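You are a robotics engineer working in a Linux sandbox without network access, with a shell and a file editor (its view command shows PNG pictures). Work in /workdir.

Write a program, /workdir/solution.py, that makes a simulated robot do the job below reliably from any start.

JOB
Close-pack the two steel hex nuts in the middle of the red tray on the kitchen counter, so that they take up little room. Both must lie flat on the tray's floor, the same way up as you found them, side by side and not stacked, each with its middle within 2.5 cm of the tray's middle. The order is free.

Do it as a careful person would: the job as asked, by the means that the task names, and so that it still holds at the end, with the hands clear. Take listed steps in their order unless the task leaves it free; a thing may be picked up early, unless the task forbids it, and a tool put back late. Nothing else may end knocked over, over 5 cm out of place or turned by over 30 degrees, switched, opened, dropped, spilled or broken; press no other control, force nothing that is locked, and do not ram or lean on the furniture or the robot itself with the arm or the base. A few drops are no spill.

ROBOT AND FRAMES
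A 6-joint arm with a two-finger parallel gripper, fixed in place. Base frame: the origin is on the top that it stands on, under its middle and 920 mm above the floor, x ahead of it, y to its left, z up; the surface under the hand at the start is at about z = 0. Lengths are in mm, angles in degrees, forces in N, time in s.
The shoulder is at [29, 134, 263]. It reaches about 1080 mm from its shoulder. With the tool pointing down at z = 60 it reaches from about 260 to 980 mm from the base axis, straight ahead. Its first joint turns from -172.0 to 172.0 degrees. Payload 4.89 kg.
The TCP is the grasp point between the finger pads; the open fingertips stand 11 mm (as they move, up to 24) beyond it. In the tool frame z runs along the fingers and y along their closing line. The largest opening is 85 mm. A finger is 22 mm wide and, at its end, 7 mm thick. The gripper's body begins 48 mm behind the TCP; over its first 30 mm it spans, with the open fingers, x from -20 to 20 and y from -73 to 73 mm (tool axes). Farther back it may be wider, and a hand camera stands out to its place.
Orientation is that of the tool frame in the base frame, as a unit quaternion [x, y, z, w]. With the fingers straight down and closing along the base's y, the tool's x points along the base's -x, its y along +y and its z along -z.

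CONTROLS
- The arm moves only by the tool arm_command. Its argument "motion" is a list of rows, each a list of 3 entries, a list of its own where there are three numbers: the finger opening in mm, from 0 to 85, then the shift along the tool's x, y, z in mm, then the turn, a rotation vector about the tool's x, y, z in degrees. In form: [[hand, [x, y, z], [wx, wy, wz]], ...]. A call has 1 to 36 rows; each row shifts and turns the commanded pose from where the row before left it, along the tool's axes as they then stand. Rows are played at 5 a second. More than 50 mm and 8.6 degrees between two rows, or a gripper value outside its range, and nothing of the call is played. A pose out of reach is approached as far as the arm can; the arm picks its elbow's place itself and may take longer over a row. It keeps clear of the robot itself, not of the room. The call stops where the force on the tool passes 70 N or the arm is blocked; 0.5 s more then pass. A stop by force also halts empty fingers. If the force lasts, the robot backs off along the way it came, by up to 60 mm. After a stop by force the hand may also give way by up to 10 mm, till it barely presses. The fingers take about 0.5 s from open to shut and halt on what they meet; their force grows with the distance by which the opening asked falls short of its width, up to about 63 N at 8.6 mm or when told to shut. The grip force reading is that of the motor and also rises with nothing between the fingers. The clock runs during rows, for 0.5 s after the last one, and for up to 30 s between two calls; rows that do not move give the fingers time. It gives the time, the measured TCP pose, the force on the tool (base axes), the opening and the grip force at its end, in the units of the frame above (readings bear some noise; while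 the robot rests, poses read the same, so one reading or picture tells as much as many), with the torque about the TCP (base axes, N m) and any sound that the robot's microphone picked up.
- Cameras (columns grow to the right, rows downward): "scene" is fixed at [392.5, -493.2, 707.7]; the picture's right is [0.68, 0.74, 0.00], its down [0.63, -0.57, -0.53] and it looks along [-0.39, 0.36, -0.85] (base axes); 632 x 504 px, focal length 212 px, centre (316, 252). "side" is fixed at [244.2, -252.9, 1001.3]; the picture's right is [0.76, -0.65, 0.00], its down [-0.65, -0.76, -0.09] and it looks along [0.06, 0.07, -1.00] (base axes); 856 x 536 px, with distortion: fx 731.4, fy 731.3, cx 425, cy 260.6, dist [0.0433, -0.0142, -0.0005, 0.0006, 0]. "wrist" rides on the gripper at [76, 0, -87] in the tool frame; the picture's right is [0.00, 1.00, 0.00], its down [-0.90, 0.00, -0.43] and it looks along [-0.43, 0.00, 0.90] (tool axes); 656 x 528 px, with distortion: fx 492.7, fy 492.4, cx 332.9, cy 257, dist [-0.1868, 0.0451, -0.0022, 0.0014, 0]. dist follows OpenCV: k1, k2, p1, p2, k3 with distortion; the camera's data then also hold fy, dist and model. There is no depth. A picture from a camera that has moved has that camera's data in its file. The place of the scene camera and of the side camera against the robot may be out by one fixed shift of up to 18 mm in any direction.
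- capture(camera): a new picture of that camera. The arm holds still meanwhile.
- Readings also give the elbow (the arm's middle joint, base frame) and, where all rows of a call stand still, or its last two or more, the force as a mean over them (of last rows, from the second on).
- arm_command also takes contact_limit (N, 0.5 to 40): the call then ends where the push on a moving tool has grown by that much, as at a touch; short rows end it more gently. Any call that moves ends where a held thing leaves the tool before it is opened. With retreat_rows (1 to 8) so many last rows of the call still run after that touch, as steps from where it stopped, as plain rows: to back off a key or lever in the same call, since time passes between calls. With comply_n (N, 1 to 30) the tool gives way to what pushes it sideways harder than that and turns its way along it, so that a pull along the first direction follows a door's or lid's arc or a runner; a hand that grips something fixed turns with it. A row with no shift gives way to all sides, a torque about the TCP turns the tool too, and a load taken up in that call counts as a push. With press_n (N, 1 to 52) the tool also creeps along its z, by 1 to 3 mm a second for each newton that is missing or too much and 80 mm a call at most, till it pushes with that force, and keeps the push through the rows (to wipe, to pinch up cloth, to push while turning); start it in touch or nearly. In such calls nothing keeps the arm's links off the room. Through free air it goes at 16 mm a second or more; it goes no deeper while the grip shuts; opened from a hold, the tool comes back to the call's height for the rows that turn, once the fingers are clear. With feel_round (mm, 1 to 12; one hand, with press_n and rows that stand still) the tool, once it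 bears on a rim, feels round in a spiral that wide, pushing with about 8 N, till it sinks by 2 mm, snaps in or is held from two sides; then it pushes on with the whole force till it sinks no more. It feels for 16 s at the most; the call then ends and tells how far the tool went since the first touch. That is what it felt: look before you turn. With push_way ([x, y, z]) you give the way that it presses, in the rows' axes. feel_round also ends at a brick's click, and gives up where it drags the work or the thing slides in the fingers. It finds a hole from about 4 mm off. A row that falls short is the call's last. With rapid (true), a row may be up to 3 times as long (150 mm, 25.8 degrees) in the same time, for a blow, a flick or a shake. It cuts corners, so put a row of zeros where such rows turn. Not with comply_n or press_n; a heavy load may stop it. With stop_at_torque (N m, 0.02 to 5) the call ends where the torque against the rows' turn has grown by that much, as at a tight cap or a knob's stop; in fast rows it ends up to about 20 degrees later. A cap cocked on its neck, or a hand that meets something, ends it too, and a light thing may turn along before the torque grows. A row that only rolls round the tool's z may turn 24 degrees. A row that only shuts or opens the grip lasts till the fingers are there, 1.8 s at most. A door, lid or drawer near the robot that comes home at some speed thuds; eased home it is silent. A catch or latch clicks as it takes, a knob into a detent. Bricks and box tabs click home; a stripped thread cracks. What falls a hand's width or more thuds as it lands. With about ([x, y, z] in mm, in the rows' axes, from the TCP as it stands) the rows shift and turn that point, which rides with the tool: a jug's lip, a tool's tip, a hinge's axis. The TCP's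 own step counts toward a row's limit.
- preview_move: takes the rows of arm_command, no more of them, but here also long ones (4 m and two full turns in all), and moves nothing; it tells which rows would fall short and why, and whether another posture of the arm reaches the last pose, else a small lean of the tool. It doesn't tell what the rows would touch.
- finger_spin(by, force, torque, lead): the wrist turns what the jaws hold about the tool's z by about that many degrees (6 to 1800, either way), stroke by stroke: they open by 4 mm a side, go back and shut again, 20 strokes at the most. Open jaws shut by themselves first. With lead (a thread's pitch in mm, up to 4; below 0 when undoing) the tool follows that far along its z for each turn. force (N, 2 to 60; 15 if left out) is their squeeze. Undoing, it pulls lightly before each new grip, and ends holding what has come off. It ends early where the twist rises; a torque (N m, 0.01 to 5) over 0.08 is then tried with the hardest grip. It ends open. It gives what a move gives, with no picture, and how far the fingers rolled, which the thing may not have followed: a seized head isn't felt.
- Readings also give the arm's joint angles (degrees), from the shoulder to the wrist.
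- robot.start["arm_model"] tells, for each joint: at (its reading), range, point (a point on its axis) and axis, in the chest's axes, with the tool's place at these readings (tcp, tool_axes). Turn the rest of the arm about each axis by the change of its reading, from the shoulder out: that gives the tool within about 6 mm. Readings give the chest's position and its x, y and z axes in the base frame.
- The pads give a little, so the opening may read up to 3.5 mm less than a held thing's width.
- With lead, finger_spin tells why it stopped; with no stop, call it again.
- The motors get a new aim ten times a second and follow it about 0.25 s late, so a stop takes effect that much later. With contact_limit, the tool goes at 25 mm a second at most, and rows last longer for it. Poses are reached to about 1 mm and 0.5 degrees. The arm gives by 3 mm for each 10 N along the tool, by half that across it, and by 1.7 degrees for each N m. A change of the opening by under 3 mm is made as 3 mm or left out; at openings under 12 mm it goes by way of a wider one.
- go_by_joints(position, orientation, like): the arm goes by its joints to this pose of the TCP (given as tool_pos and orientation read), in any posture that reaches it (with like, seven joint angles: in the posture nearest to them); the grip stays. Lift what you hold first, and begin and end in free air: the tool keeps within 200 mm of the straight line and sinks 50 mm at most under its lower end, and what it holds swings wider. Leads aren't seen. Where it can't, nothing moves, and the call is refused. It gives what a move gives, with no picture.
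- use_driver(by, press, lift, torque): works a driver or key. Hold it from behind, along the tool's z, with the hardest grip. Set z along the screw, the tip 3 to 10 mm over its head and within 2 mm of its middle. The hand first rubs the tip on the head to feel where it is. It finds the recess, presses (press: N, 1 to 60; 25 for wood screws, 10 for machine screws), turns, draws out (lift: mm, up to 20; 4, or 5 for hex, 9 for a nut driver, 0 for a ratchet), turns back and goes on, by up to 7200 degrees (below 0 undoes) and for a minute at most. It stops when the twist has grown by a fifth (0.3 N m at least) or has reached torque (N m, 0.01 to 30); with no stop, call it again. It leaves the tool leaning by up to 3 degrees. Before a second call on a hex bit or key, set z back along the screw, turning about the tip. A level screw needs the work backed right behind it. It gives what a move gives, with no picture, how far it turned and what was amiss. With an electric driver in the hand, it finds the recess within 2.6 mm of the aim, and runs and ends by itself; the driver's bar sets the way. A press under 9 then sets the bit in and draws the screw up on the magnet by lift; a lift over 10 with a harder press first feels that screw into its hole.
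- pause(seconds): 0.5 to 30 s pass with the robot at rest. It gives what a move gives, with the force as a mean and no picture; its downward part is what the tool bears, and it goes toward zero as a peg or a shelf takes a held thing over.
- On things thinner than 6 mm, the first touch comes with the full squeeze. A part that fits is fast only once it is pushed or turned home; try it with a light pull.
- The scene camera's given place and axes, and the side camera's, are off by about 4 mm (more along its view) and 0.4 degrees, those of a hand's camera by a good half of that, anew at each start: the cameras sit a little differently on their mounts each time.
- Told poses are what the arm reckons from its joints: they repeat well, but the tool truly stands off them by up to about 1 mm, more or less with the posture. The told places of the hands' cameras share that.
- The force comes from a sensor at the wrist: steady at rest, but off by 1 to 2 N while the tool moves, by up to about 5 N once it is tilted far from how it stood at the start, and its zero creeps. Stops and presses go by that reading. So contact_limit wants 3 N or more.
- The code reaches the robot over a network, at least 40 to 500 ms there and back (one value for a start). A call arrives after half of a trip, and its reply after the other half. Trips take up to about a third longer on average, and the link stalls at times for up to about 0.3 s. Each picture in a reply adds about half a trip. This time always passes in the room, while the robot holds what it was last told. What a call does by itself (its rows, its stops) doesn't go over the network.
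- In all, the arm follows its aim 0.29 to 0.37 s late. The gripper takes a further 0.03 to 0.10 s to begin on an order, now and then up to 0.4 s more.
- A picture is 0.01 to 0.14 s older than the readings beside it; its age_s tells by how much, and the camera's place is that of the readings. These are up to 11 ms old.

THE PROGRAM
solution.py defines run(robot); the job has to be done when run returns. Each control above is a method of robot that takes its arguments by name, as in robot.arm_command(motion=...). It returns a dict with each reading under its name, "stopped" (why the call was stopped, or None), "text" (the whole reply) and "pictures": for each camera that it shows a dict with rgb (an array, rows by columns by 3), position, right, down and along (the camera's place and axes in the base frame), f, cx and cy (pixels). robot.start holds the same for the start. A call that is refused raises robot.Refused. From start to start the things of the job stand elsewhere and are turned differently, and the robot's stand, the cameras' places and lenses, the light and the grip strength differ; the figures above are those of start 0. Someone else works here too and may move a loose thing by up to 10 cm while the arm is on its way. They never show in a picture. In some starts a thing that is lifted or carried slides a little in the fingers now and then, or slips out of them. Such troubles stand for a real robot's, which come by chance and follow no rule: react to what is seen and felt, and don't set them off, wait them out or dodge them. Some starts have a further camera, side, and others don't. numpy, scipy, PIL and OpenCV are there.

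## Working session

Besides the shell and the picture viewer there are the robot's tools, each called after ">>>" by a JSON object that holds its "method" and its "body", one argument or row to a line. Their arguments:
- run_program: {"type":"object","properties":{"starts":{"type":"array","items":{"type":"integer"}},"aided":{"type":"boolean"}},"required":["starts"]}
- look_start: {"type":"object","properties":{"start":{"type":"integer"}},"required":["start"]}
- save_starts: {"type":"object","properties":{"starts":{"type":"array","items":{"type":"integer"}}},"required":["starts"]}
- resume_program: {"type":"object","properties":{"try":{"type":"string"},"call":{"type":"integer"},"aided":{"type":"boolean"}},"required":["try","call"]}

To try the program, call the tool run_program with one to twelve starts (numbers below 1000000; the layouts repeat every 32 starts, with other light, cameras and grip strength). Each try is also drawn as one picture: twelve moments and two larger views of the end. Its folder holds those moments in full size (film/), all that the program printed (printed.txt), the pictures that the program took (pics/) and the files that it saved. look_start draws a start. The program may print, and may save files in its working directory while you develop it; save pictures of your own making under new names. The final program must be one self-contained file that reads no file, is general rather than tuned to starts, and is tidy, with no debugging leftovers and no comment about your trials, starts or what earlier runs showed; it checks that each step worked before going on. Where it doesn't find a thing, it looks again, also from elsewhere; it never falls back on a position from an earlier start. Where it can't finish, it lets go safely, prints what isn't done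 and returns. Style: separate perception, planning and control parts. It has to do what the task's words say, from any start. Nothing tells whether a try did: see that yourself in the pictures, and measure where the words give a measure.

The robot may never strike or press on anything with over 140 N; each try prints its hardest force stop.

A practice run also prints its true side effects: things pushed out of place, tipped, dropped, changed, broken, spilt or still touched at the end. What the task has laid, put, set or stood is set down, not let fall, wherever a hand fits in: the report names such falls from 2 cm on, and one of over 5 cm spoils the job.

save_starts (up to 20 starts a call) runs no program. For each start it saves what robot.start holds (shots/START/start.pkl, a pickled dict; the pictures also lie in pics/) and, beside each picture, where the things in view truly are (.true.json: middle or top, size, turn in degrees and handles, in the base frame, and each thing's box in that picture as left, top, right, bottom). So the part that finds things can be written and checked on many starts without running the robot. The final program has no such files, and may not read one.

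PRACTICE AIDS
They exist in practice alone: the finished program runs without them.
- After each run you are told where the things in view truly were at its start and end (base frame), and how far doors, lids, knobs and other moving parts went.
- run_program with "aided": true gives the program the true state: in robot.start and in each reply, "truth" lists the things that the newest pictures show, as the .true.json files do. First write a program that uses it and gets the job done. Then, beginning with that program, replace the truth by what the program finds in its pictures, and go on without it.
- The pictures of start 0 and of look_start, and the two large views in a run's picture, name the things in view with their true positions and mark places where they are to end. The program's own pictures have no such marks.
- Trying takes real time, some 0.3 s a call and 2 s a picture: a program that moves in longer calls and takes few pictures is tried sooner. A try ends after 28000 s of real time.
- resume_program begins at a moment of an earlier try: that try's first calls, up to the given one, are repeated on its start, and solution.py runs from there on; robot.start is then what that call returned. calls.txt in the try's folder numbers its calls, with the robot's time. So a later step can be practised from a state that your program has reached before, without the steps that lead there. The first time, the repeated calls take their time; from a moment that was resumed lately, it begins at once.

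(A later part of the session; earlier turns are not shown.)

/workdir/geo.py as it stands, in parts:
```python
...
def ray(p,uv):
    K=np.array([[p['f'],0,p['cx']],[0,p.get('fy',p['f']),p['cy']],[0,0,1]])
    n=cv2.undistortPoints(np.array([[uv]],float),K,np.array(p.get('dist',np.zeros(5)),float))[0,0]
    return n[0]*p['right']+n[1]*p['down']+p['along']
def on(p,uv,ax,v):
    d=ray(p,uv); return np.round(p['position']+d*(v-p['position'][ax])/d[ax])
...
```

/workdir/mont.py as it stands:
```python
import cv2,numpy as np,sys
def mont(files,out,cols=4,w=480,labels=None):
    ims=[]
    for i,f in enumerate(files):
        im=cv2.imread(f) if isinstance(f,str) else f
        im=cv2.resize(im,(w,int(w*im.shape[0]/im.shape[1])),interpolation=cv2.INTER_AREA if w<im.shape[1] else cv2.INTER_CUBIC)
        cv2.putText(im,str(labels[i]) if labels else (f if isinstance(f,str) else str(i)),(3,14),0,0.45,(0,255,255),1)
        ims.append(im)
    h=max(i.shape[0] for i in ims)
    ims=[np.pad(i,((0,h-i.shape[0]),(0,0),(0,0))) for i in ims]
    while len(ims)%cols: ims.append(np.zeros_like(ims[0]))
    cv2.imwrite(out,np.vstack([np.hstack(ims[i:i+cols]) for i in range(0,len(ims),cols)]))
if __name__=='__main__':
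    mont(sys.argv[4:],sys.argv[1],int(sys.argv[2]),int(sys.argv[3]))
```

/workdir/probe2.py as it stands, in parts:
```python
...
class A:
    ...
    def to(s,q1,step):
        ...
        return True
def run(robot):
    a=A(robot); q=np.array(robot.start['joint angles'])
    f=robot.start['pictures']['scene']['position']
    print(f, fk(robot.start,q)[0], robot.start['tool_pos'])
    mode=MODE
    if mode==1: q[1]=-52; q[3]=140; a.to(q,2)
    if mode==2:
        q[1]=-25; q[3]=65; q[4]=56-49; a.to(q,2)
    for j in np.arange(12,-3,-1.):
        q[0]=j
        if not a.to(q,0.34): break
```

>>> {"method": "run_program", "body": {
  "starts": [0],
  "aided": true
}}

```text
start 0: the program ran to its end; ended at 108 s after 19 calls; force stops 0; side effects: none; picture: runs/007_start0/film.png
truly, at the start (base frame, mm): axle nut middle [390.0, -310.0, 8.0], turned 15.0 degrees; glass tray top [430.0, -390.0, 4.0], turned 90.0 degrees; axle nut middle [390.0, -470.0, 8.0], turned 45.0 degrees; spice jar middle [138.0, 265.0, 365.0], turned 23.0 degrees; spice jar middle [64.0, 265.0, 365.0], turned -18.0 degrees; spice jar middle [213.0, 265.0, 365.0], turned 23.0 degrees; spice jar middle [-10.0, 265.0, 365.0], turned 15.0 degrees; spice jar middle [288.0, 265.0, 365.0], turned 25.0 degrees; spice jar middle [-92.0, 265.0, 365.0], turned -8.0 degrees; mug middle [233.0, 251.0, 146.0], turned -15.0 degrees; storage jar middle [162.0, 380.0, 407.0], turned -1.0 degrees; storage jar lid middle [78.0, 380.0, 440.0], turned -17.0 degrees; storage jar middle [239.0, 380.0, 417.0], turned -2.0 degrees; stacking tray middle [110.0, 308.0, 98.0], turned 0.0 degrees; storage jar middle [-28.0, 380.0, 377.0], turned -17.0 degrees; mug middle [124.0, 242.0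, 50.0], turned -25.0 degrees
truly, at the end (base frame, mm): axle nut middle [390.0, -310.0, 8.0], turned 15.0 degrees; glass tray top [430.0, -390.0, 4.0], turned 90.0 degrees; axle nut middle [390.0, -470.0, 8.0], turned 45.0 degrees; spice jar middle [138.0, 265.0, 365.0], turned 23.0 degrees; spice jar middle [64.0, 265.0, 365.0], turned -18.0 degrees; spice jar middle [213.0, 265.0, 365.0], turned 23.0 degrees; spice jar middle [-10.0, 265.0, 365.0], turned 15.0 degrees; spice jar middle [288.0, 265.0, 365.0], turned 25.0 degrees; spice jar middle [-92.0, 265.0, 365.0], turned -8.0 degrees; mug middle [233.0, 251.0, 146.0], turned -15.0 degrees; storage jar middle [162.0, 380.0, 407.0], turned -1.0 degrees; storage jar lid middle [78.0, 380.0, 440.0], turned -17.0 degrees; stacking tray middle [110.0, 308.0, 98.0], turned 0.0 degrees; mug middle [124.0, 242.0, 50.0], turned -25.0 degrees; storage jar middle [239.0, 380.0, 417.0], turned -2.0 degrees; storage jar middle [-28.0, 380.0, 377.0], turned -17.0 degrees
[ 392.5 -493.2  707.7] [127.20789141  56.30149914 353.27164386] [127.4, 56.1, 353.5]
1.2 [13.1, -43.8, 0.0, 131.9, 56.2, 113.1, -1.0] [114.4, 52.7, 340.8] None
7.2 [13.1, -43.8, 0.0, 131.9, 56.2, 113.1, -1.0] [114.4, 52.7, 340.8] None
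13.1 [13.1, -43.8, 0.0, 131.9, 56.2, 113.1, -1.0] [114.4, 52.7, 340.8] None
19.0 [13.1, -43.8, 0.0, 131.9, 56.2, 113.1, -1.0] [114.4, 52.7, 340.8] None
24.9 [13.1, -43.8, 0.0, 131.9, 56.2, 113.1, -1.0] [114.4, 52.7, 340.8] None
30.8 [13.1, -43.8, 0.0, 131.9, 56.2, 113.1, -1.0] [114.4, 52.7, 340.8] None
36.6 [13.1, -43.8, 0.0, 131.9, 56.2, 113.1, -1.0] [114.4, 52.7, 340.8] None
42.5 [13.1, -43.8, 0.0, 131.9, 56.2, 113.1, -1.0] [114.4, 52.7, 340.8] None
48.4 [13.1, -43.8, 0.0, 131.9, 56.2, 113.1, -1.0] [114.4, 52.7, 340.8] None
54.8 [13.1, -43.8, 0.0, 131.9, 56.2, 113.1, -1.0] [114.4, 52.7, 340.8] None
61.7 [13.1, -43.8, 0.0, 131.9, 56.2, 113.1, -1.0] [114.4, 52.7, 340.8] None
69.2 [13.1, -43.8, 0.0, 131.9, 56.2, 113.1, -1.0] [114.4, 52.7, 340.8] None
77.3 [13.1, -43.8, 0.0, 131.9, 56.2, 113.1, -1.0] [114.4, 52.7, 340.8] None
85.4 [13.1, -43.8, 0.0, 131.9, 56.2, 113.1, -1.0] [114.4, 52.7, 340.8] None
86.9 [13.1, -43.8, 0.0, 131.9, 56.2, 113.1, -1.0] [114.4, 52.7, 340.8] None
95.0 [13.1, -43.8, 0.0, 131.9, 56.2, 113.1, -1.0] [114.4, 52.7, 340.8] None
97.1 [13.1, -43.8, 0.0, 131.9, 56.2, 113.1, -1.0] [114.4, 52.7, 340.8] None
105.2 [13.1, -43.8, 0.0, 131.9, 56.2, 113.1, -1.0] [114.4, 52.7, 340.8] None
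107.9 [13.1, -43.8, 0.0, 131.9, 56.2, 113.1, -1.0] [114.4, 52.7, 340.8] None
```

```bash
cd /workdir; python3 - <<'E'
s=open('probe2.py').read()
s=s.replace("if mode==1: q[1]=-52; q[3]=140; a.to(q,2)","if mode==1: q[1]=-54; q[3]=122; q[4]=36; a.to(q,2)")
s=s.replace("q[1]=-25; q[3]=65; q[4]=56-49; a.to(q,2)","q[1]=-22; q[3]=58; q[4]=4; a.to(q,2)")
s=s.replace("mode=MODE","mode=1 if f[1]>-550 else 2")
open('solution.py','w').write(s)
E
```

```text
(no output)
```

>>> {"method": "run_program", "body": {
  "starts": [0,32]
}}

```text
start 0: the program ran to its end; ended at 28 s after 12 calls; force stops 0; side effects: pressed on white rack with the arm or base; picture: runs/008_start0/film.png
truly, at the start (base frame, mm): axle nut middle [390.0, -310.0, 8.0], turned 15.0 degrees; glass tray top [430.0, -390.0, 4.0], turned 90.0 degrees; axle nut middle [390.0, -470.0, 8.0], turned 45.0 degrees; spice jar middle [138.0, 265.0, 365.0], turned 23.0 degrees; spice jar middle [64.0, 265.0, 365.0], turned -18.0 degrees; spice jar middle [213.0, 265.0, 365.0], turned 23.0 degrees; spice jar middle [-10.0, 265.0, 365.0], turned 15.0 degrees; spice jar middle [288.0, 265.0, 365.0], turned 25.0 degrees; spice jar middle [-92.0, 265.0, 365.0], turned -8.0 degrees; mug middle [233.0, 251.0, 146.0], turned -15.0 degrees; storage jar middle [162.0, 380.0, 407.0], turned -1.0 degrees; storage jar lid middle [78.0, 380.0, 440.0], turned -17.0 degrees; storage jar middle [239.0, 380.0, 417.0], turned -2.0 degrees; stacking tray middle [110.0, 308.0, 98.0], turned 0.0 degrees; storage jar middle [-28.0, 380.0, 377.0], turned -17.0 degrees; mug middle [124.0, 242.0, 50.0], turned -25.0 degrees
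truly, at the end (base frame, mm): axle nut middle [390.0, -310.0, 8.0], turned 15.0 degrees; glass tray top [430.0, -390.0, 4.0], turned 90.0 degrees; axle nut middle [390.0, -470.0, 8.0], turned 45.0 degrees; spice jar middle [64.0, 265.0, 365.0], turned -18.0 degrees; spice jar middle [-10.0, 265.0, 365.0], turned 15.0 degrees; spice jar middle [138.0, 265.0, 365.0], turned 23.0 degrees; spice jar middle [-92.0, 265.0, 365.0], turned -8.0 degrees; spice jar middle [213.0, 265.0, 365.0], turned 23.0 degrees; spice jar middle [-180.0, 265.0, 365.0], turned -12.0 degrees; spice jar middle [288.0, 265.0, 365.0], turned 25.0 degrees; storage jar lid middle [78.0, 380.0, 440.0], turned -17.0 degrees; storage jar middle [78.0, 380.0, 387.0], turned -17.0 degrees; storage jar middle [-28.0, 380.0, 377.0], turned -17.0 degrees; storage jar middle [162.0, 380.0, 407.0], turned -1.0 degrees; storage jar lid middle [162.0, 380.0, 480.0], turned -1.0 degrees; mug middle [233.0, 251.0, 146.0], turned -15.0 degrees
[ 392.5 -493.2  707.7] [127.20789141  56.30149914 353.27164386] [127.4, 56.1, 353.5]
1.8 [12.9, -45.7, 0.0, 127.3, 49.3, 113.1, -1.1] [99.0, 49.2, 375.0] stopped in row 6: the arm was blocked (hand on something outside); the commanded pose is now the measured one
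9.9 [13.0, -52.8, 0.0, 122.5, 37.3, 112.8, -0.1] [45.5, 37.5, 414.1] None
11.6 [12.9, -53.6, 0.0, 122.1, 36.1, 112.9, -0.2] [39.1, 36.1, 417.2] None
13.6 [11.0, -54.1, 0.0, 121.9, 35.9, 112.8, -0.7] [38.5, 36.7, 418.2] None
15.1 [10.0, -54.0, 0.0, 122.0, 35.8, 113.0, -0.6] [39.1, 36.1, 418.0] None
16.6 [9.7, -53.7, 0.0, 121.9, 36.0, 112.9, -0.5] [41.1, 37.0, 418.0] None
18.5 [7.8, -54.0, 0.0, 122.1, 36.1, 113.2, -1.0] [41.8, 36.3, 417.0] None
20.0 [6.3, -54.2, 0.0, 122.1, 36.1, 113.0, -1.9] [41.8, 37.8, 417.1] None
21.5 [5.7, -54.3, 0.0, 121.9, 36.0, 113.0, -1.2] [41.8, 37.8, 418.0] None
23.0 [4.9, -53.9, 0.0, 122.0, 35.9, 113.2, -0.8] [43.2, 37.6, 418.0] None
24.5 [4.9, -53.5, 0.0, 122.0, 35.9, 112.7, 0.0] [43.8, 39.2, 418.0] None
27.7 [4.6, -53.9, 0.0, 122.0, 36.0, 113.1, -1.1] [43.8, 38.0, 417.5] stopped in row 3: the arm was blocked (upper arm on something outside); the commanded pose is now the measured one

start 32: the program ran to its end; ended at 3 s after 2 calls; force stops 0; side effects: none; picture: runs/008_start32/film.png
truly, at the start (base frame, mm): axle nut middle [390.0, -310.0, 8.0], turned 15.0 degrees; glass tray top [430.0, -390.0, 4.0], turned 90.0 degrees; axle nut middle [390.0, -470.0, 8.0], turned 45.0 degrees; spice jar middle [138.0, 265.0, 365.0], turned 23.0 degrees; spice jar middle [64.0, 265.0, 365.0], turned -18.0 degrees; spice jar middle [213.0, 265.0, 365.0], turned 23.0 degrees; spice jar middle [-10.0, 265.0, 365.0], turned 15.0 degrees; spice jar middle [288.0, 265.0, 365.0], turned 25.0 degrees; spice jar middle [-92.0, 265.0, 365.0], turned -8.0 degrees; mug middle [233.0, 251.0, 146.0], turned -15.0 degrees; storage jar middle [78.0, 380.0, 387.0], turned -17.0 degrees; storage jar middle [162.0, 380.0, 407.0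], turned -1.0 degrees; storage jar lid middle [78.0, 380.0, 440.0], turned -17.0 degrees; storage jar middle [239.0, 380.0, 417.0], turned -2.0 degrees; stacking tray middle [110.0, 308.0, 98.0], turned 0.0 degrees; storage jar middle [-28.0, 380.0, 377.0], turned -17.0 degrees
truly, at the end (base frame, mm): axle nut middle [390.0, -310.0, 8.0], turned 15.0 degrees; glass tray top [430.0, -390.0, 4.0], turned 90.0 degrees; axle nut middle [390.0, -470.0, 8.0], turned 45.0 degrees; spice jar middle [138.0, 265.0, 365.0], turned 23.0 degrees; spice jar middle [64.0, 265.0, 365.0], turned -18.0 degrees; spice jar middle [213.0, 265.0, 365.0], turned 23.0 degrees; spice jar middle [-10.0, 265.0, 365.0], turned 15.0 degrees; spice jar middle [288.0, 265.0, 365.0], turned 25.0 degrees; spice jar middle [-92.0, 265.0, 365.0], turned -8.0 degrees; mug middle [233.0, 251.0, 146.0], turned -15.0 degrees; storage jar middle [162.0, 380.0, 407.0], turned -1.0 degrees; storage jar lid middle [78.0, 380.0, 440.0], turned -17.0 degrees; storage jar middle [239.0, 380.0, 417.0], turned -2.0 degrees; storage jar middle [-28.0, 380.0, 377.0], turned -17.0 degrees; storage jar lid middle [-28.0, 380.0, 420.0], turned -17.0 degrees; storage jar lid middle [239.0, 380.0, 500.0], turned -2.0 degrees
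[ 391.2 -643.   708.4] [127.63835531  56.02310725 353.25400375] [127.7, 55.9, 353.0]
1.4 [13.1, -40.7, 0.0, 127.2, 53.9, 113.1, -0.9] [127.3, 55.9, 367.8] stopped in row 4: the arm was blocked (hand on something outside); the commanded pose is now the measured one
2.9 [13.2, -40.5, 0.0, 127.0, 52.8, 113.1, -0.8] [123.8, 55.0, 369.9] stopped in row 4: the arm was blocked (hand on something outside); the commanded pose is now the measured one
```

```bash
cd /workdir; python3 - <<'E'
s=open('probe2.py').read()
s=s[:s.index('def run')]+'''
def run(robot):
    a=A(robot); q=np.array(robot.start['joint angles'])
    f=robot.start['pictures']['scene']['position']
    j2={(4,-5):-20,(4,-6):0,(1,-6):18}[(round(f[0]/100),round(f[1]/100))]
    print('j2',j2)
    q[0]=8; q[5]=90
    if not a.to(q,2): return
    q[1]=-41; q[3]=85; q[4]=0
    if not a.to(q,2): return
    q[1]=-20; q[3]=45; q[4]=-20
    if not a.to(q,2): return
    if j2>-20:
        q[1]=j2; q[3]=15; q[4]=-20
        if not a.to(q,2): return
    for j in np.arange(7,-7,-1.):
        q[0]=j
        if not a.to(q,0.34): break
'''
open('solution.py','w').write(s)
E
```

```text
(no output)
```

>>> {"method": "run_program", "body": {
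  "starts": [0,32,64],
  "aided": true
}}

```text
start 0: the program ran to its end; ended at 14 s after 3 calls; force stops 0; side effects: none; picture: runs/009_start0/film.png
truly, at the start (base frame, mm): axle nut middle [390.0, -310.0, 8.0], turned 15.0 degrees; glass tray top [430.0, -390.0, 4.0], turned 90.0 degrees; axle nut middle [390.0, -470.0, 8.0], turned 45.0 degrees; spice jar middle [138.0, 265.0, 365.0], turned 23.0 degrees; spice jar middle [64.0, 265.0, 365.0], turned -18.0 degrees; spice jar middle [213.0, 265.0, 365.0], turned 23.0 degrees; spice jar middle [-10.0, 265.0, 365.0], turned 15.0 degrees; spice jar middle [288.0, 265.0, 365.0], turned 25.0 degrees; spice jar middle [-92.0, 265.0, 365.0], turned -8.0 degrees; mug middle [233.0, 251.0, 146.0], turned -15.0 degrees; storage jar middle [162.0, 380.0, 407.0], turned -1.0 degrees; storage jar lid middle [78.0, 380.0, 440.0], turned -17.0 degrees; storage jar middle [239.0, 380.0, 417.0], turned -2.0 degrees; stacking tray middle [110.0, 308.0, 98.0], turned 0.0 degrees; storage jar middle [-28.0, 380.0, 377.0], turned -17.0 degrees; mug middle [124.0, 242.0, 50.0], turned -25.0 degrees
truly, at the end (base frame, mm): axle nut middle [390.0, -310.0, 8.0], turned 15.0 degrees; glass tray top [430.0, -390.0, 4.0], turned 90.0 degrees; axle nut middle [390.0, -470.0, 8.0], turned 45.0 degrees; storage jar middle [-47.0, 285.0, 685.0], turned 4.0 degrees; storage jar middle [-143.0, 285.0, 686.0], turned 21.0 degrees; spice jar middle [-219.0, 285.0, 700.0], turned -23.0 degrees; storage jar middle [265.0, 285.0, 686.0], turned -22.0 degrees; spice jar middle [-10.0, 265.0, 365.0], turned 15.0 degrees; spice jar middle [-92.0, 265.0, 365.0], turned -8.0 degrees; storage jar lid middle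 [-28.0, 380.0, 420.0], turned -17.0 degrees; storage jar lid middle [78.0, 380.0, 440.0], turned -17.0 degrees; storage jar lid middle [162.0, 380.0, 480.0], turned -1.0 degrees; spice jar middle [64.0, 265.0, 365.0], turned -18.0 degrees; spice jar middle [-180.0, 265.0, 365.0], turned -12.0 degrees
j2 -20
2.2 [10.7, -41.1, 0.0, 129.4, 56.2, 101.5, -0.5] [113.9, 97.4, 340.6] None
8.9 [5.9, -41.6, 0.0, 84.9, -0.4, 91.4, -2.9] [-61.0, 116.2, 622.2] None
13.5 [8.4, -23.0, 0.0, 50.2, -17.1, 89.9, -0.6] [-43.1, 119.6, 759.8] stopped in row 20: the arm was blocked (upper arm on something outside); the commanded pose is now the measured one

start 32: the program ran to its end; ended at 14 s after 3 calls; force stops 0; side effects: none; picture: runs/009_start32/film.png
truly, at the start (base frame, mm): axle nut middle [390.0, -310.0, 8.0], turned 15.0 degrees; glass tray top [430.0, -390.0, 4.0], turned 90.0 degrees; axle nut middle [390.0, -470.0, 8.0], turned 45.0 degrees; spice jar middle [138.0, 265.0, 365.0], turned 23.0 degrees; spice jar middle [64.0, 265.0, 365.0], turned -18.0 degrees; spice jar middle [213.0, 265.0, 365.0], turned 23.0 degrees; spice jar middle [-10.0, 265.0, 365.0], turned 15.0 degrees; spice jar middle [288.0, 265.0, 365.0], turned 25.0 degrees; spice jar middle [-92.0, 265.0, 365.0], turned -8.0 degrees; mug middle [233.0, 251.0, 146.0], turned -15.0 degrees; storage jar middle [78.0, 380.0, 387.0], turned -17.0 degrees; storage jar middle [162.0, 380.0, 407.0], turned -1.0 degrees; storage jar lid middle [78.0, 380.0, 440.0], turned -17.0 degrees; storage jar middle [239.0, 380.0, 417.0], turned -2.0 degrees; stacking tray middle [110.0, 308.0, 98.0], turned 0.0 degrees; storage jar middle [-28.0, 380.0, 377.0], turned -17.0 degrees
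truly, at the end (base frame, mm): axle nut middle [390.0, -310.0, 8.0], turned 15.0 degrees; glass tray top [430.0, -390.0, 4.0], turned 90.0 degrees; axle nut middle [390.0, -470.0, 8.0], turned 45.0 degrees; storage jar middle [-47.0, 285.0, 685.0], turned 4.0 degrees; storage jar middle [-143.0, 285.0, 686.0], turned 21.0 degrees; spice jar middle [-219.0, 285.0, 700.0], turned -23.0 degrees; spice jar middle [-10.0, 265.0, 365.0], turned 15.0 degrees; storage jar lid middle [-28.0, 380.0, 420.0], turned -17.0 degrees; storage jar lid middle [78.0, 380.0, 440.0], turned -17.0 degrees; spice jar middle [-92.0, 265.0, 365.0], turned -8.0 degrees; storage jar lid middle [162.0, 380.0, 480.0], turned -1.0 degrees; spice jar middle [64.0, 265.0, 365.0], turned -18.0 degrees
j2 0
2.3 [10.4, -41.2, 0.0, 129.5, 56.2, 101.6, -1.0] [114.1, 96.9, 340.5] None
9.0 [7.7, -41.1, 0.0, 85.0, -0.1, 90.0, -1.1] [-61.1, 118.9, 622.3] None
14.3 [9.0, -20.6, 0.0, 45.8, -19.2, 89.5, -0.2] [-40.2, 121.2, 772.9] stopped in row 20: the arm was blocked (upper arm on something outside); the commanded pose is now the measured one

start 64: the program ran to its end; ended at 13 s after 3 calls; force stops 0; side effects: none; picture: runs/009_start64/film.png
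truly, at the start (base frame, mm): axle nut middle [390.0, -310.0, 8.0], turned 15.0 degrees; glass tray top [430.0, -390.0, 4.0], turned 90.0 degrees; axle nut middle [390.0, -470.0, 8.0], turned 45.0 degrees; spice jar middle [138.0, 265.0, 365.0], turned 23.0 degrees; spice jar middle [64.0, 265.0, 365.0], turned -18.0 degrees; spice jar middle [213.0, 265.0, 365.0], turned 23.0 degrees; spice jar middle [-10.0, 265.0, 365.0], turned 15.0 degrees; spice jar middle [288.0, 265.0, 365.0], turned 25.0 degrees; spice jar middle [-92.0, 265.0, 365.0], turned -8.0 degrees; mug middle [233.0, 251.0, 146.0], turned -15.0 degrees; storage jar middle [78.0, 380.0, 387.0], turned -17.0 degrees; storage jar middle [162.0, 380.0, 407.0], turned -1.0 degrees; storage jar lid middle [78.0, 380.0, 440.0], turned -17.0 degrees; storage jar lid middle [162.0, 380.0, 480.0], turned -1.0 degrees; stacking tray middle [110.0, 308.0, 98.0], turned 0.0 degrees; storage jar middle [-28.0, 380.0, 377.0], turned -17.0 degrees
truly, at the end (base frame, mm): axle nut middle [390.0, -310.0, 8.0], turned 15.0 degrees; glass tray top [430.0, -390.0, 4.0], turned 90.0 degrees; axle nut middle [390.0, -470.0, 8.0], turned 45.0 degrees; storage jar middle [-47.0, 285.0, 685.0], turned 4.0 degrees; storage jar middle [34.0, 285.0, 670.0], turned 5.0 degrees; storage jar middle [-143.0, 285.0, 686.0], turned 21.0 degrees; storage jar middle [109.0, 285.0, 665.0], turned 22.0 degrees; spice jar middle [-219.0, 285.0, 700.0], turned -23.0 degrees; storage jar middle [119.0, 410.0, 689.0], turned 25.0 degrees; storage jar middle [265.0, 285.0, 686.0], turned -22.0 degrees; spice jar middle [-10.0, 265.0, 365.0], turned 15.0 degrees; storage jar middle [219.0, 410.0, 686.0], turned -12.0 degrees; spice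 jar middle [-92.0, 265.0, 365.0], turned -8.0 degrees; storage jar lid middle [-28.0, 380.0, 420.0], turned -17.0 degrees; storage jar lid middle [78.0, 380.0, 440.0], turned -17.0 degrees; spice jar middle [64.0, 265.0, 365.0], turned -18.0 degrees
j2 18
2.3 [10.5, -41.1, 0.0, 129.4, 56.1, 101.6, -0.8] [113.9, 96.6, 340.9] None
9.1 [7.7, -41.2, 0.0, 84.9, -0.1, 90.3, -1.3] [-61.1, 117.6, 622.1] None
12.7 [7.3, -27.2, 0.0, 58.4, -13.5, 90.4, -1.4] [-46.3, 119.0, 734.0] stopped in row 15: the arm was blocked; the commanded pose is now the measured one
```

```bash
cd /workdir; python3 - <<'E'
import cv2,glob,numpy as np
from mont import mont
fs=[sorted(glob.glob(f'runs/009_start{s}/film/*.png'))[-1] for s in (64,32)]
mont(fs+[f'shots/{s}/pics/000_{c}.png' for s,c in ((64,'scene'),(128,'scene'),(64,'side'),(96,'side'),(128,'side'),(160,'side'),(123456,'side'))],'m1.png',3,660)
E
```

```text
(no output)
```

View /workdir/m1.png

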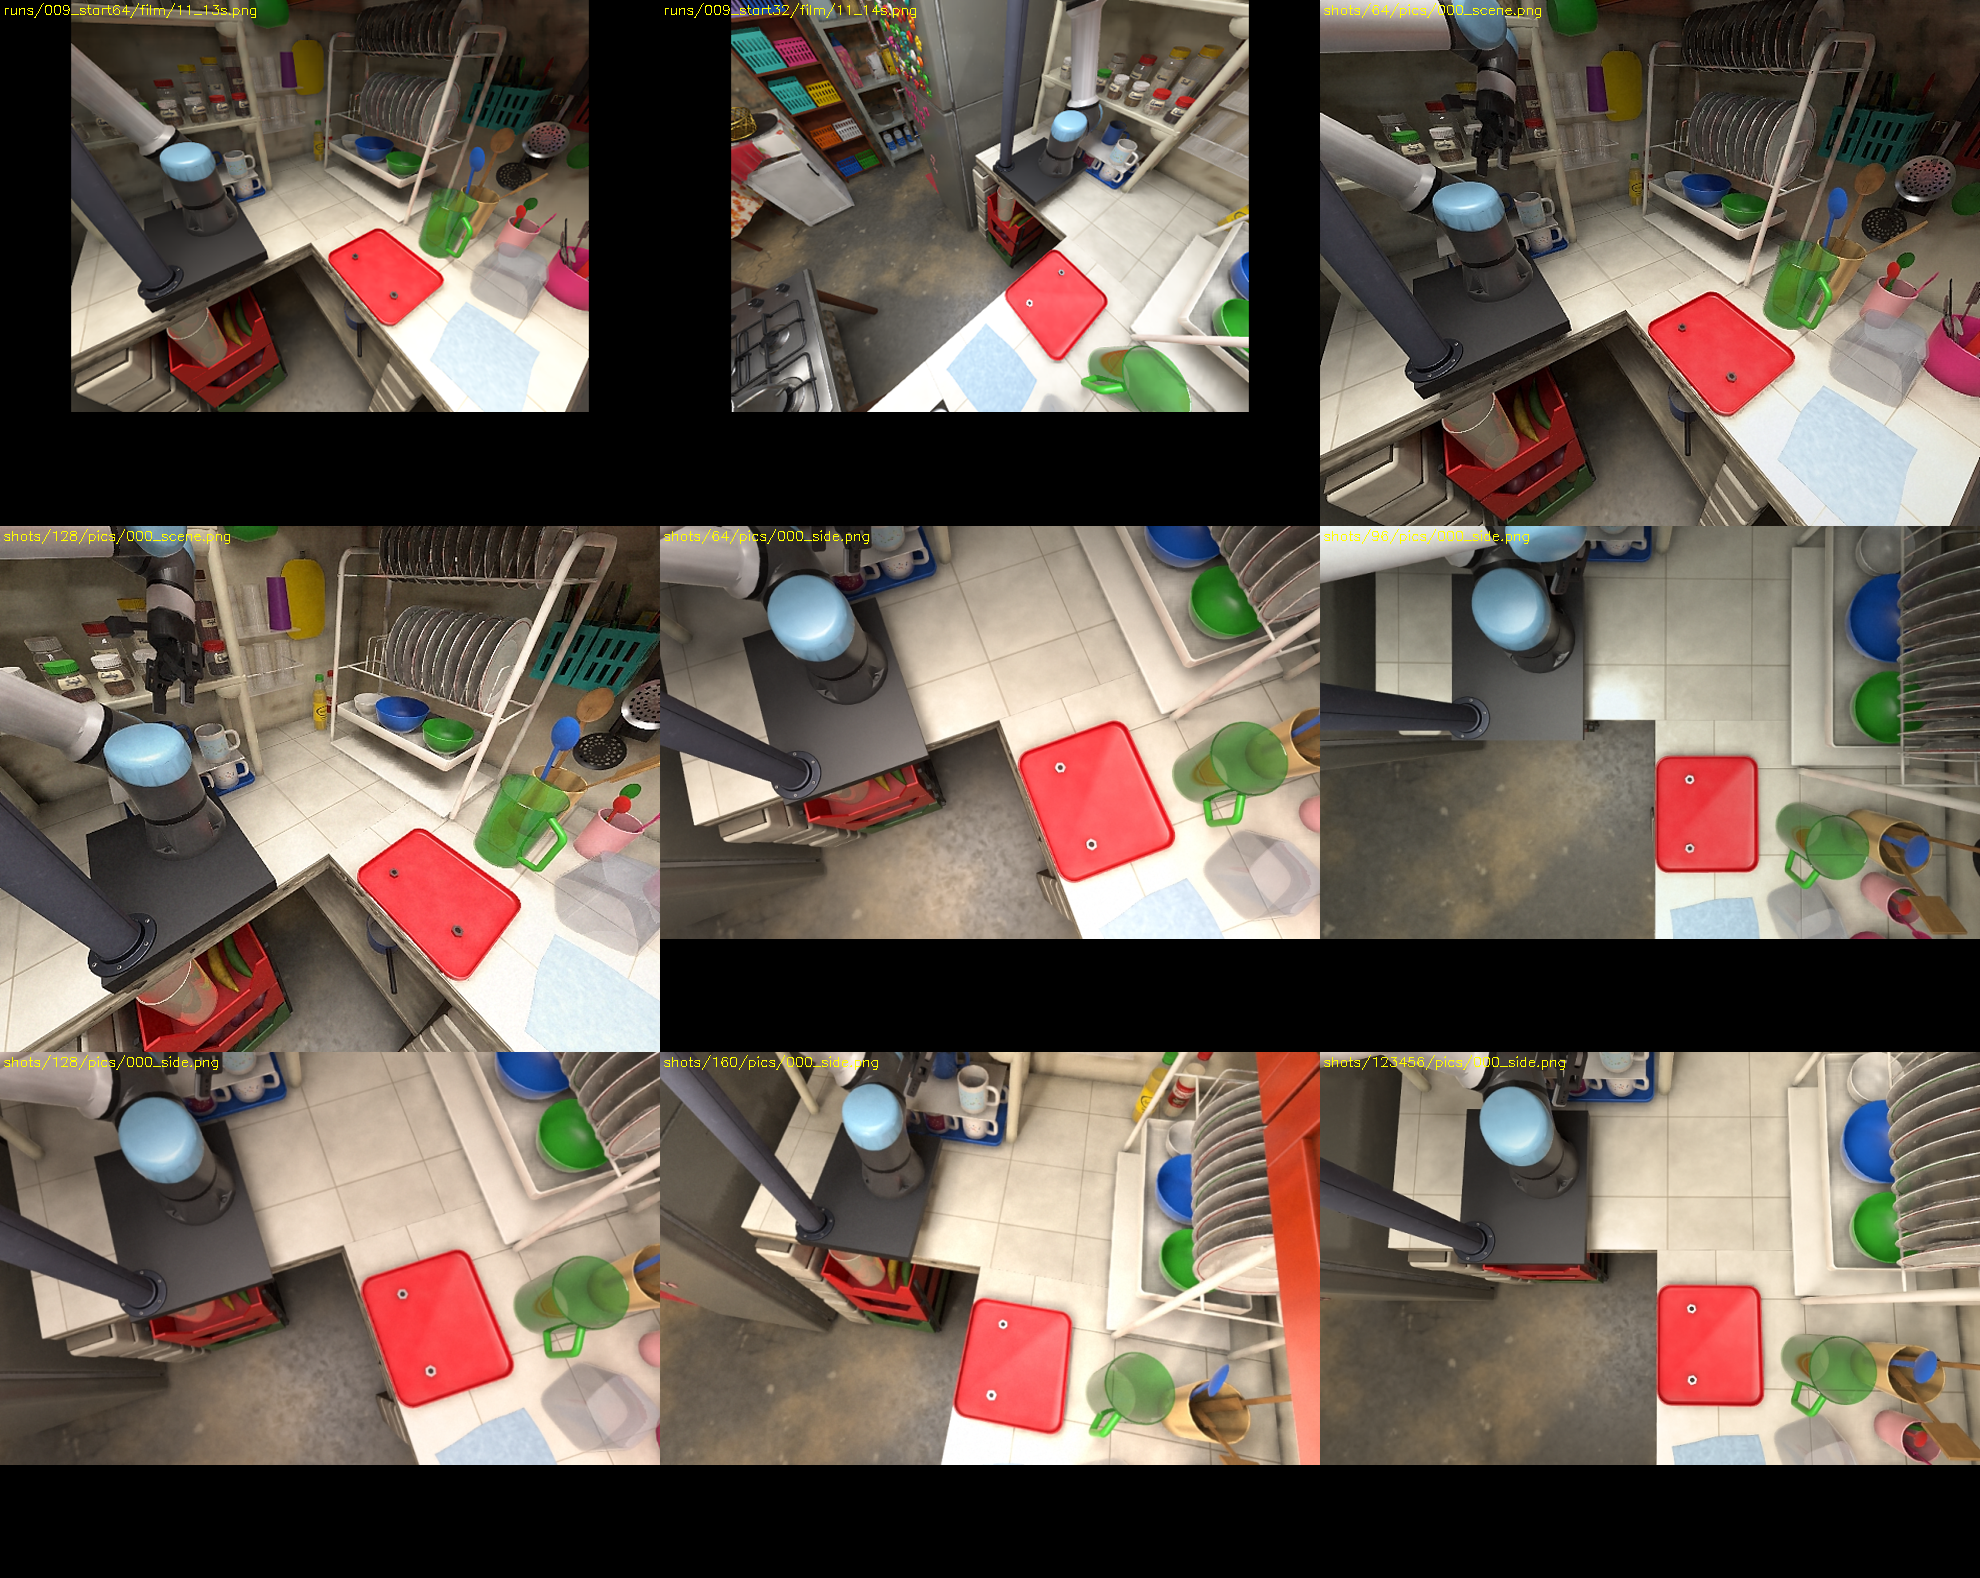

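View /workdir/runs/009_start32/film.png

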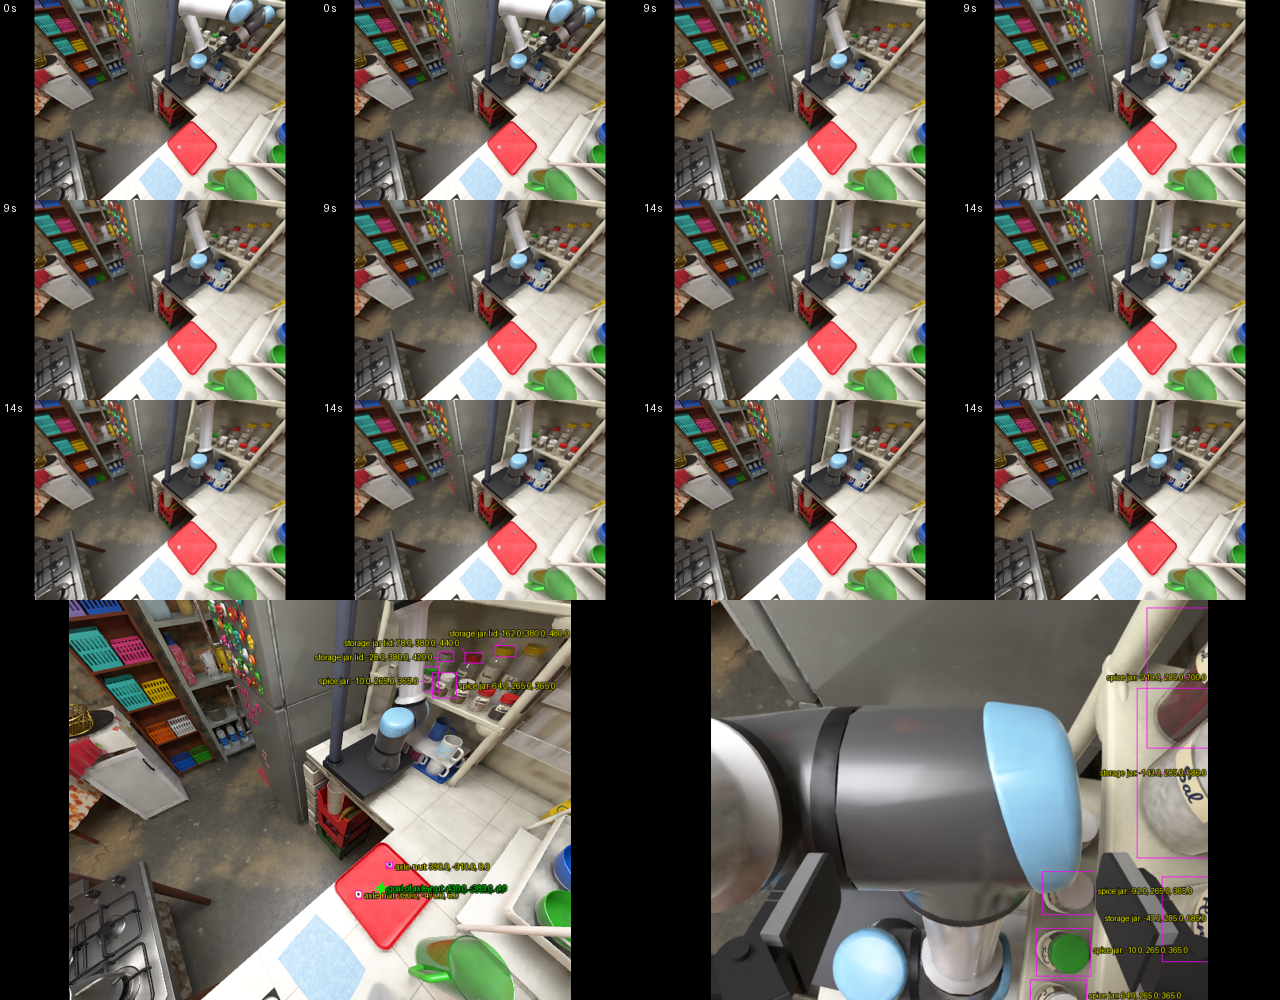

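```bash
cd /workdir; python3 - <<'E'
s=open('probe2.py').read()
s=s[:s.index('def run')]+'''
def run(robot):
    a=A(robot); q=np.array(robot.start['joint angles'])
    def go(**k):
        for n,v in k.items(): q[{'a':0,'b':1,'e':3,'w':4,'p':5,'r':6}[n]]=v
        return a.to(q,1.5)
    if not go(a=10,p=90): return
    if not go(a=11,e=100,w=15): return
    if not go(a=14,b=-36,e=75,w=-10): return
    if not go(a=20,b=-22,e=45,w=-25): return
    robot.capture(camera='wrist')
    if not go(w=-60): return
    robot.capture(camera='wrist')
    if not go(a=26,b=-10,e=22,w=-60): return
    if not go(a=27,b=0,e=8,w=-60): return
    robot.capture(camera='wrist')
    for j in np.arange(24,-25,-3.):
        q[0]=j
        if not a.to(q,0.5): break
    robot.capture(camera='wrist')
'''
open('solution.py','w').write(s)
E
```

```text
(no output)
```

>>> {"method": "run_program", "body": {
  "starts": [32],
  "aided": true
}}

```text
start 32: the program ran to its end; ended at 35 s after 12 calls; force stops 0; side effects: none; picture: runs/010_start32/film.png
truly, at the start (base frame, mm): axle nut middle [390.0, -310.0, 8.0], turned 15.0 degrees; glass tray top [430.0, -390.0, 4.0], turned 90.0 degrees; axle nut middle [390.0, -470.0, 8.0], turned 45.0 degrees; spice jar middle [138.0, 265.0, 365.0], turned 23.0 degrees; spice jar middle [64.0, 265.0, 365.0], turned -18.0 degrees; spice jar middle [213.0, 265.0, 365.0], turned 23.0 degrees; spice jar middle [-10.0, 265.0, 365.0], turned 15.0 degrees; spice jar middle [288.0, 265.0, 365.0], turned 25.0 degrees; spice jar middle [-92.0, 265.0, 365.0], turned -8.0 degrees; mug middle [233.0, 251.0, 146.0], turned -15.0 degrees; storage jar middle [78.0, 380.0, 387.0], turned -17.0 degrees; storage jar middle [162.0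, 380.0, 407.0], turned -1.0 degrees; storage jar lid middle [78.0, 380.0, 440.0], turned -17.0 degrees; storage jar middle [239.0, 380.0, 417.0], turned -2.0 degrees; stacking tray middle [110.0, 308.0, 98.0], turned 0.0 degrees; storage jar middle [-28.0, 380.0, 377.0], turned -17.0 degrees
truly, at the end (base frame, mm): axle nut middle [390.0, -310.0, 8.0], turned 15.0 degrees; glass tray top [430.0, -390.0, 4.0], turned 90.0 degrees; axle nut middle [390.0, -470.0, 8.0], turned 45.0 degrees; plastic beaker middle [-440.0, 0.0, 775.0], turned 0.0 degrees; ceramic hen middle [-532.0, 242.0, 829.0], turned 0.0 degrees
2.7 [11.7, -41.1, 0.0, 129.4, 56.2, 101.6, -0.7] [112.3, 98.0, 340.8] None
9.2 [10.6, -41.3, 0.0, 100.0, 14.9, 90.1, -1.1] [-5.1, 123.7, 542.3] None
13.5 [14.4, -36.1, 0.0, 74.9, -9.8, 89.8, -0.7] [-89.7, 100.7, 676.9] None
18.4 [18.6, -22.2, 0.0, 45.3, -25.2, 90.8, -1.4] [-96.2, 85.2, 781.7] None
24.5 [24.6, -21.1, 0.0, 44.9, -59.2, 85.9, -0.1] [-205.1, 44.9, 889.5] None
29.1 [25.2, -10.4, 0.0, 22.7, -59.9, 90.8, -1.3] [-170.3, 36.0, 894.8] None
32.0 [26.9, 0.5, 0.0, 6.8, -60.7, 90.0, -0.7] [-119.5, 59.1, 893.3] None
34.5 [25.4, 0.1, 0.0, 6.9, -60.5, 89.8, -0.8] [-120.6, 62.1, 892.2] stopped in row 6: the arm was blocked (upper arm on something outside); the commanded pose is now the measured one
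```

```bash
cd /workdir; ls runs/010_start32/pics; python3 mont.py m1.png 2 900 $(ls runs/010_start32/pics/*wrist.png | tail -4)
```

```text
000_scene.json
000_scene.png
000_side.json
000_side.png
000_wrist.json
000_wrist.png
007_wrist.json
007_wrist.png
010_wrist.json
010_wrist.png
014_wrist.json
014_wrist.png
016_wrist.json
016_wrist.png
```

View /workdir/m1.png

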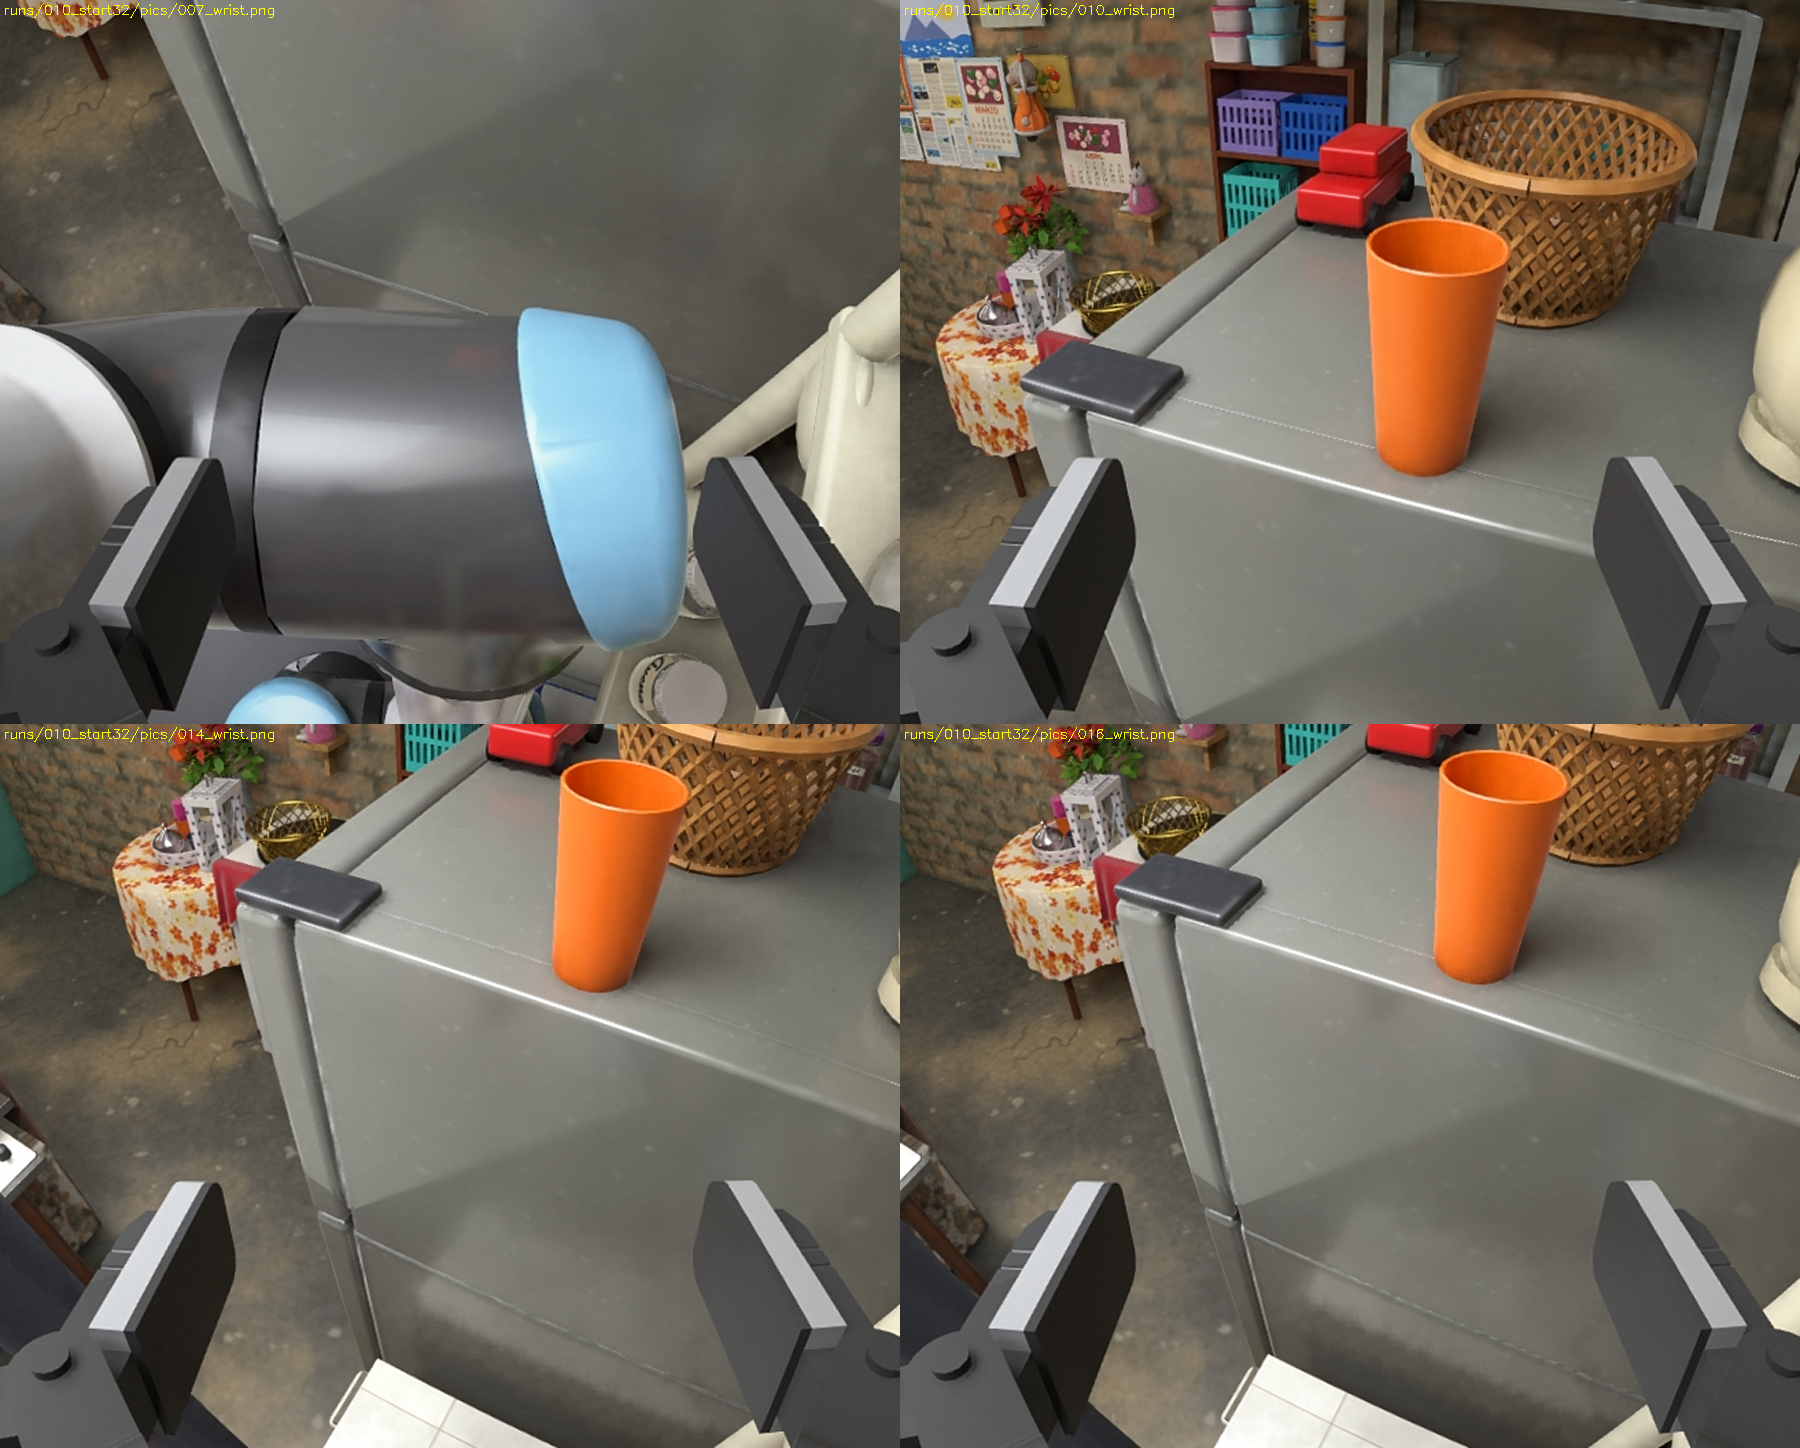

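```bash
cd /workdir; cat > g2.py <<'E'
import json,numpy as np,cv2
from geo import *
from probe2 import fk
import pickle
def load(f):
    d=json.load(open(f)); return {k:np.array(v) if isinstance(v,list) else v for k,v in d.items()}
p=load('runs/010_start32/pics/007_wrist.json'); print(p['position'])
k=900/656; f=lambda u,v:(u/k,v/k)
for z in (600,615,630):
    print(z,'upper shelf edge',on(p,f(803,480),2,z),on(p,f(815,400),2,z),on(p,f(830,320),2,z))
for z in (300,328):
    print(z,'lower shelf edge',on(p,f(598,690),2,z),on(p,f(615,650),2,z))
print('jar',on(p,f(690,690),2,403))
# elbow frame
j1,j2=np.radians([18.6,-22.2]); fw=np.array([np.cos(j1),np.sin(j1),0]); la=np.array([-np.sin(j1),np.cos(j1),0]); up=np.array([0,0,1.])
E0=np.array([60,0,263])+425*(np.sin(j2)*fw+np.cos(j2)*up)
print('cam rel elbow',[(p['position']-E0)@a for a in (fw,la,up)])
for uv in [(525,309),(625,322),(665,380),(685,480),(683,600),(650,642),(608,651),(400,313),(400,637)]:
    d=ray(p,f(*uv)); 
    # closest approach to the elbow axis
    A=np.stack([d,-la],1); t=np.linalg.lstsq(A,E0-p['position'],rcond=None)[0]
    X=p['position']+t[0]*d; print(uv,'lateral',round(t[1],1),'radius',round(np.linalg.norm(X-E0-t[1]*la),1))
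E
python3 g2.py
```

```text
[-81.3  90.  895.7]
600 upper shelf edge [-195.  223.  600.] [-237.  222.  600.] [-284.  224.  600.]
615 upper shelf edge [-189.  216.  615.] [-229.  216.  615.] [-273.  217.  615.]
630 upper shelf edge [-183.  210.  630.] [-221.  209.  630.] [-263.  211.  630.]
300 lower shelf edge [-74. 223. 300.] [-110.  227.  300.]
328 lower shelf edge [-74. 217. 328.] [-108.  221.  328.]
jar [-94. 263. 403.]
cam rel elbow [np.float64(55.36899590032034), np.float64(130.36810730468002), np.float64(239.20500145575227)]
(525, 309) lateral 153.4 radius 58.2
(625, 322) lateral 189.5 radius 54.7
(665, 380) lateral 206.1 radius 34.2
(685, 480) lateral 214.9 radius 2.5
(683, 600) lateral 211.6 radius 45.5
(650, 642) lateral 198.2 radius 59.7
(608, 651) lateral 183.4 radius 62.5
(400, 313) lateral 109.3 radius 55.5
(400, 637) lateral 113.5 radius 59.0
```

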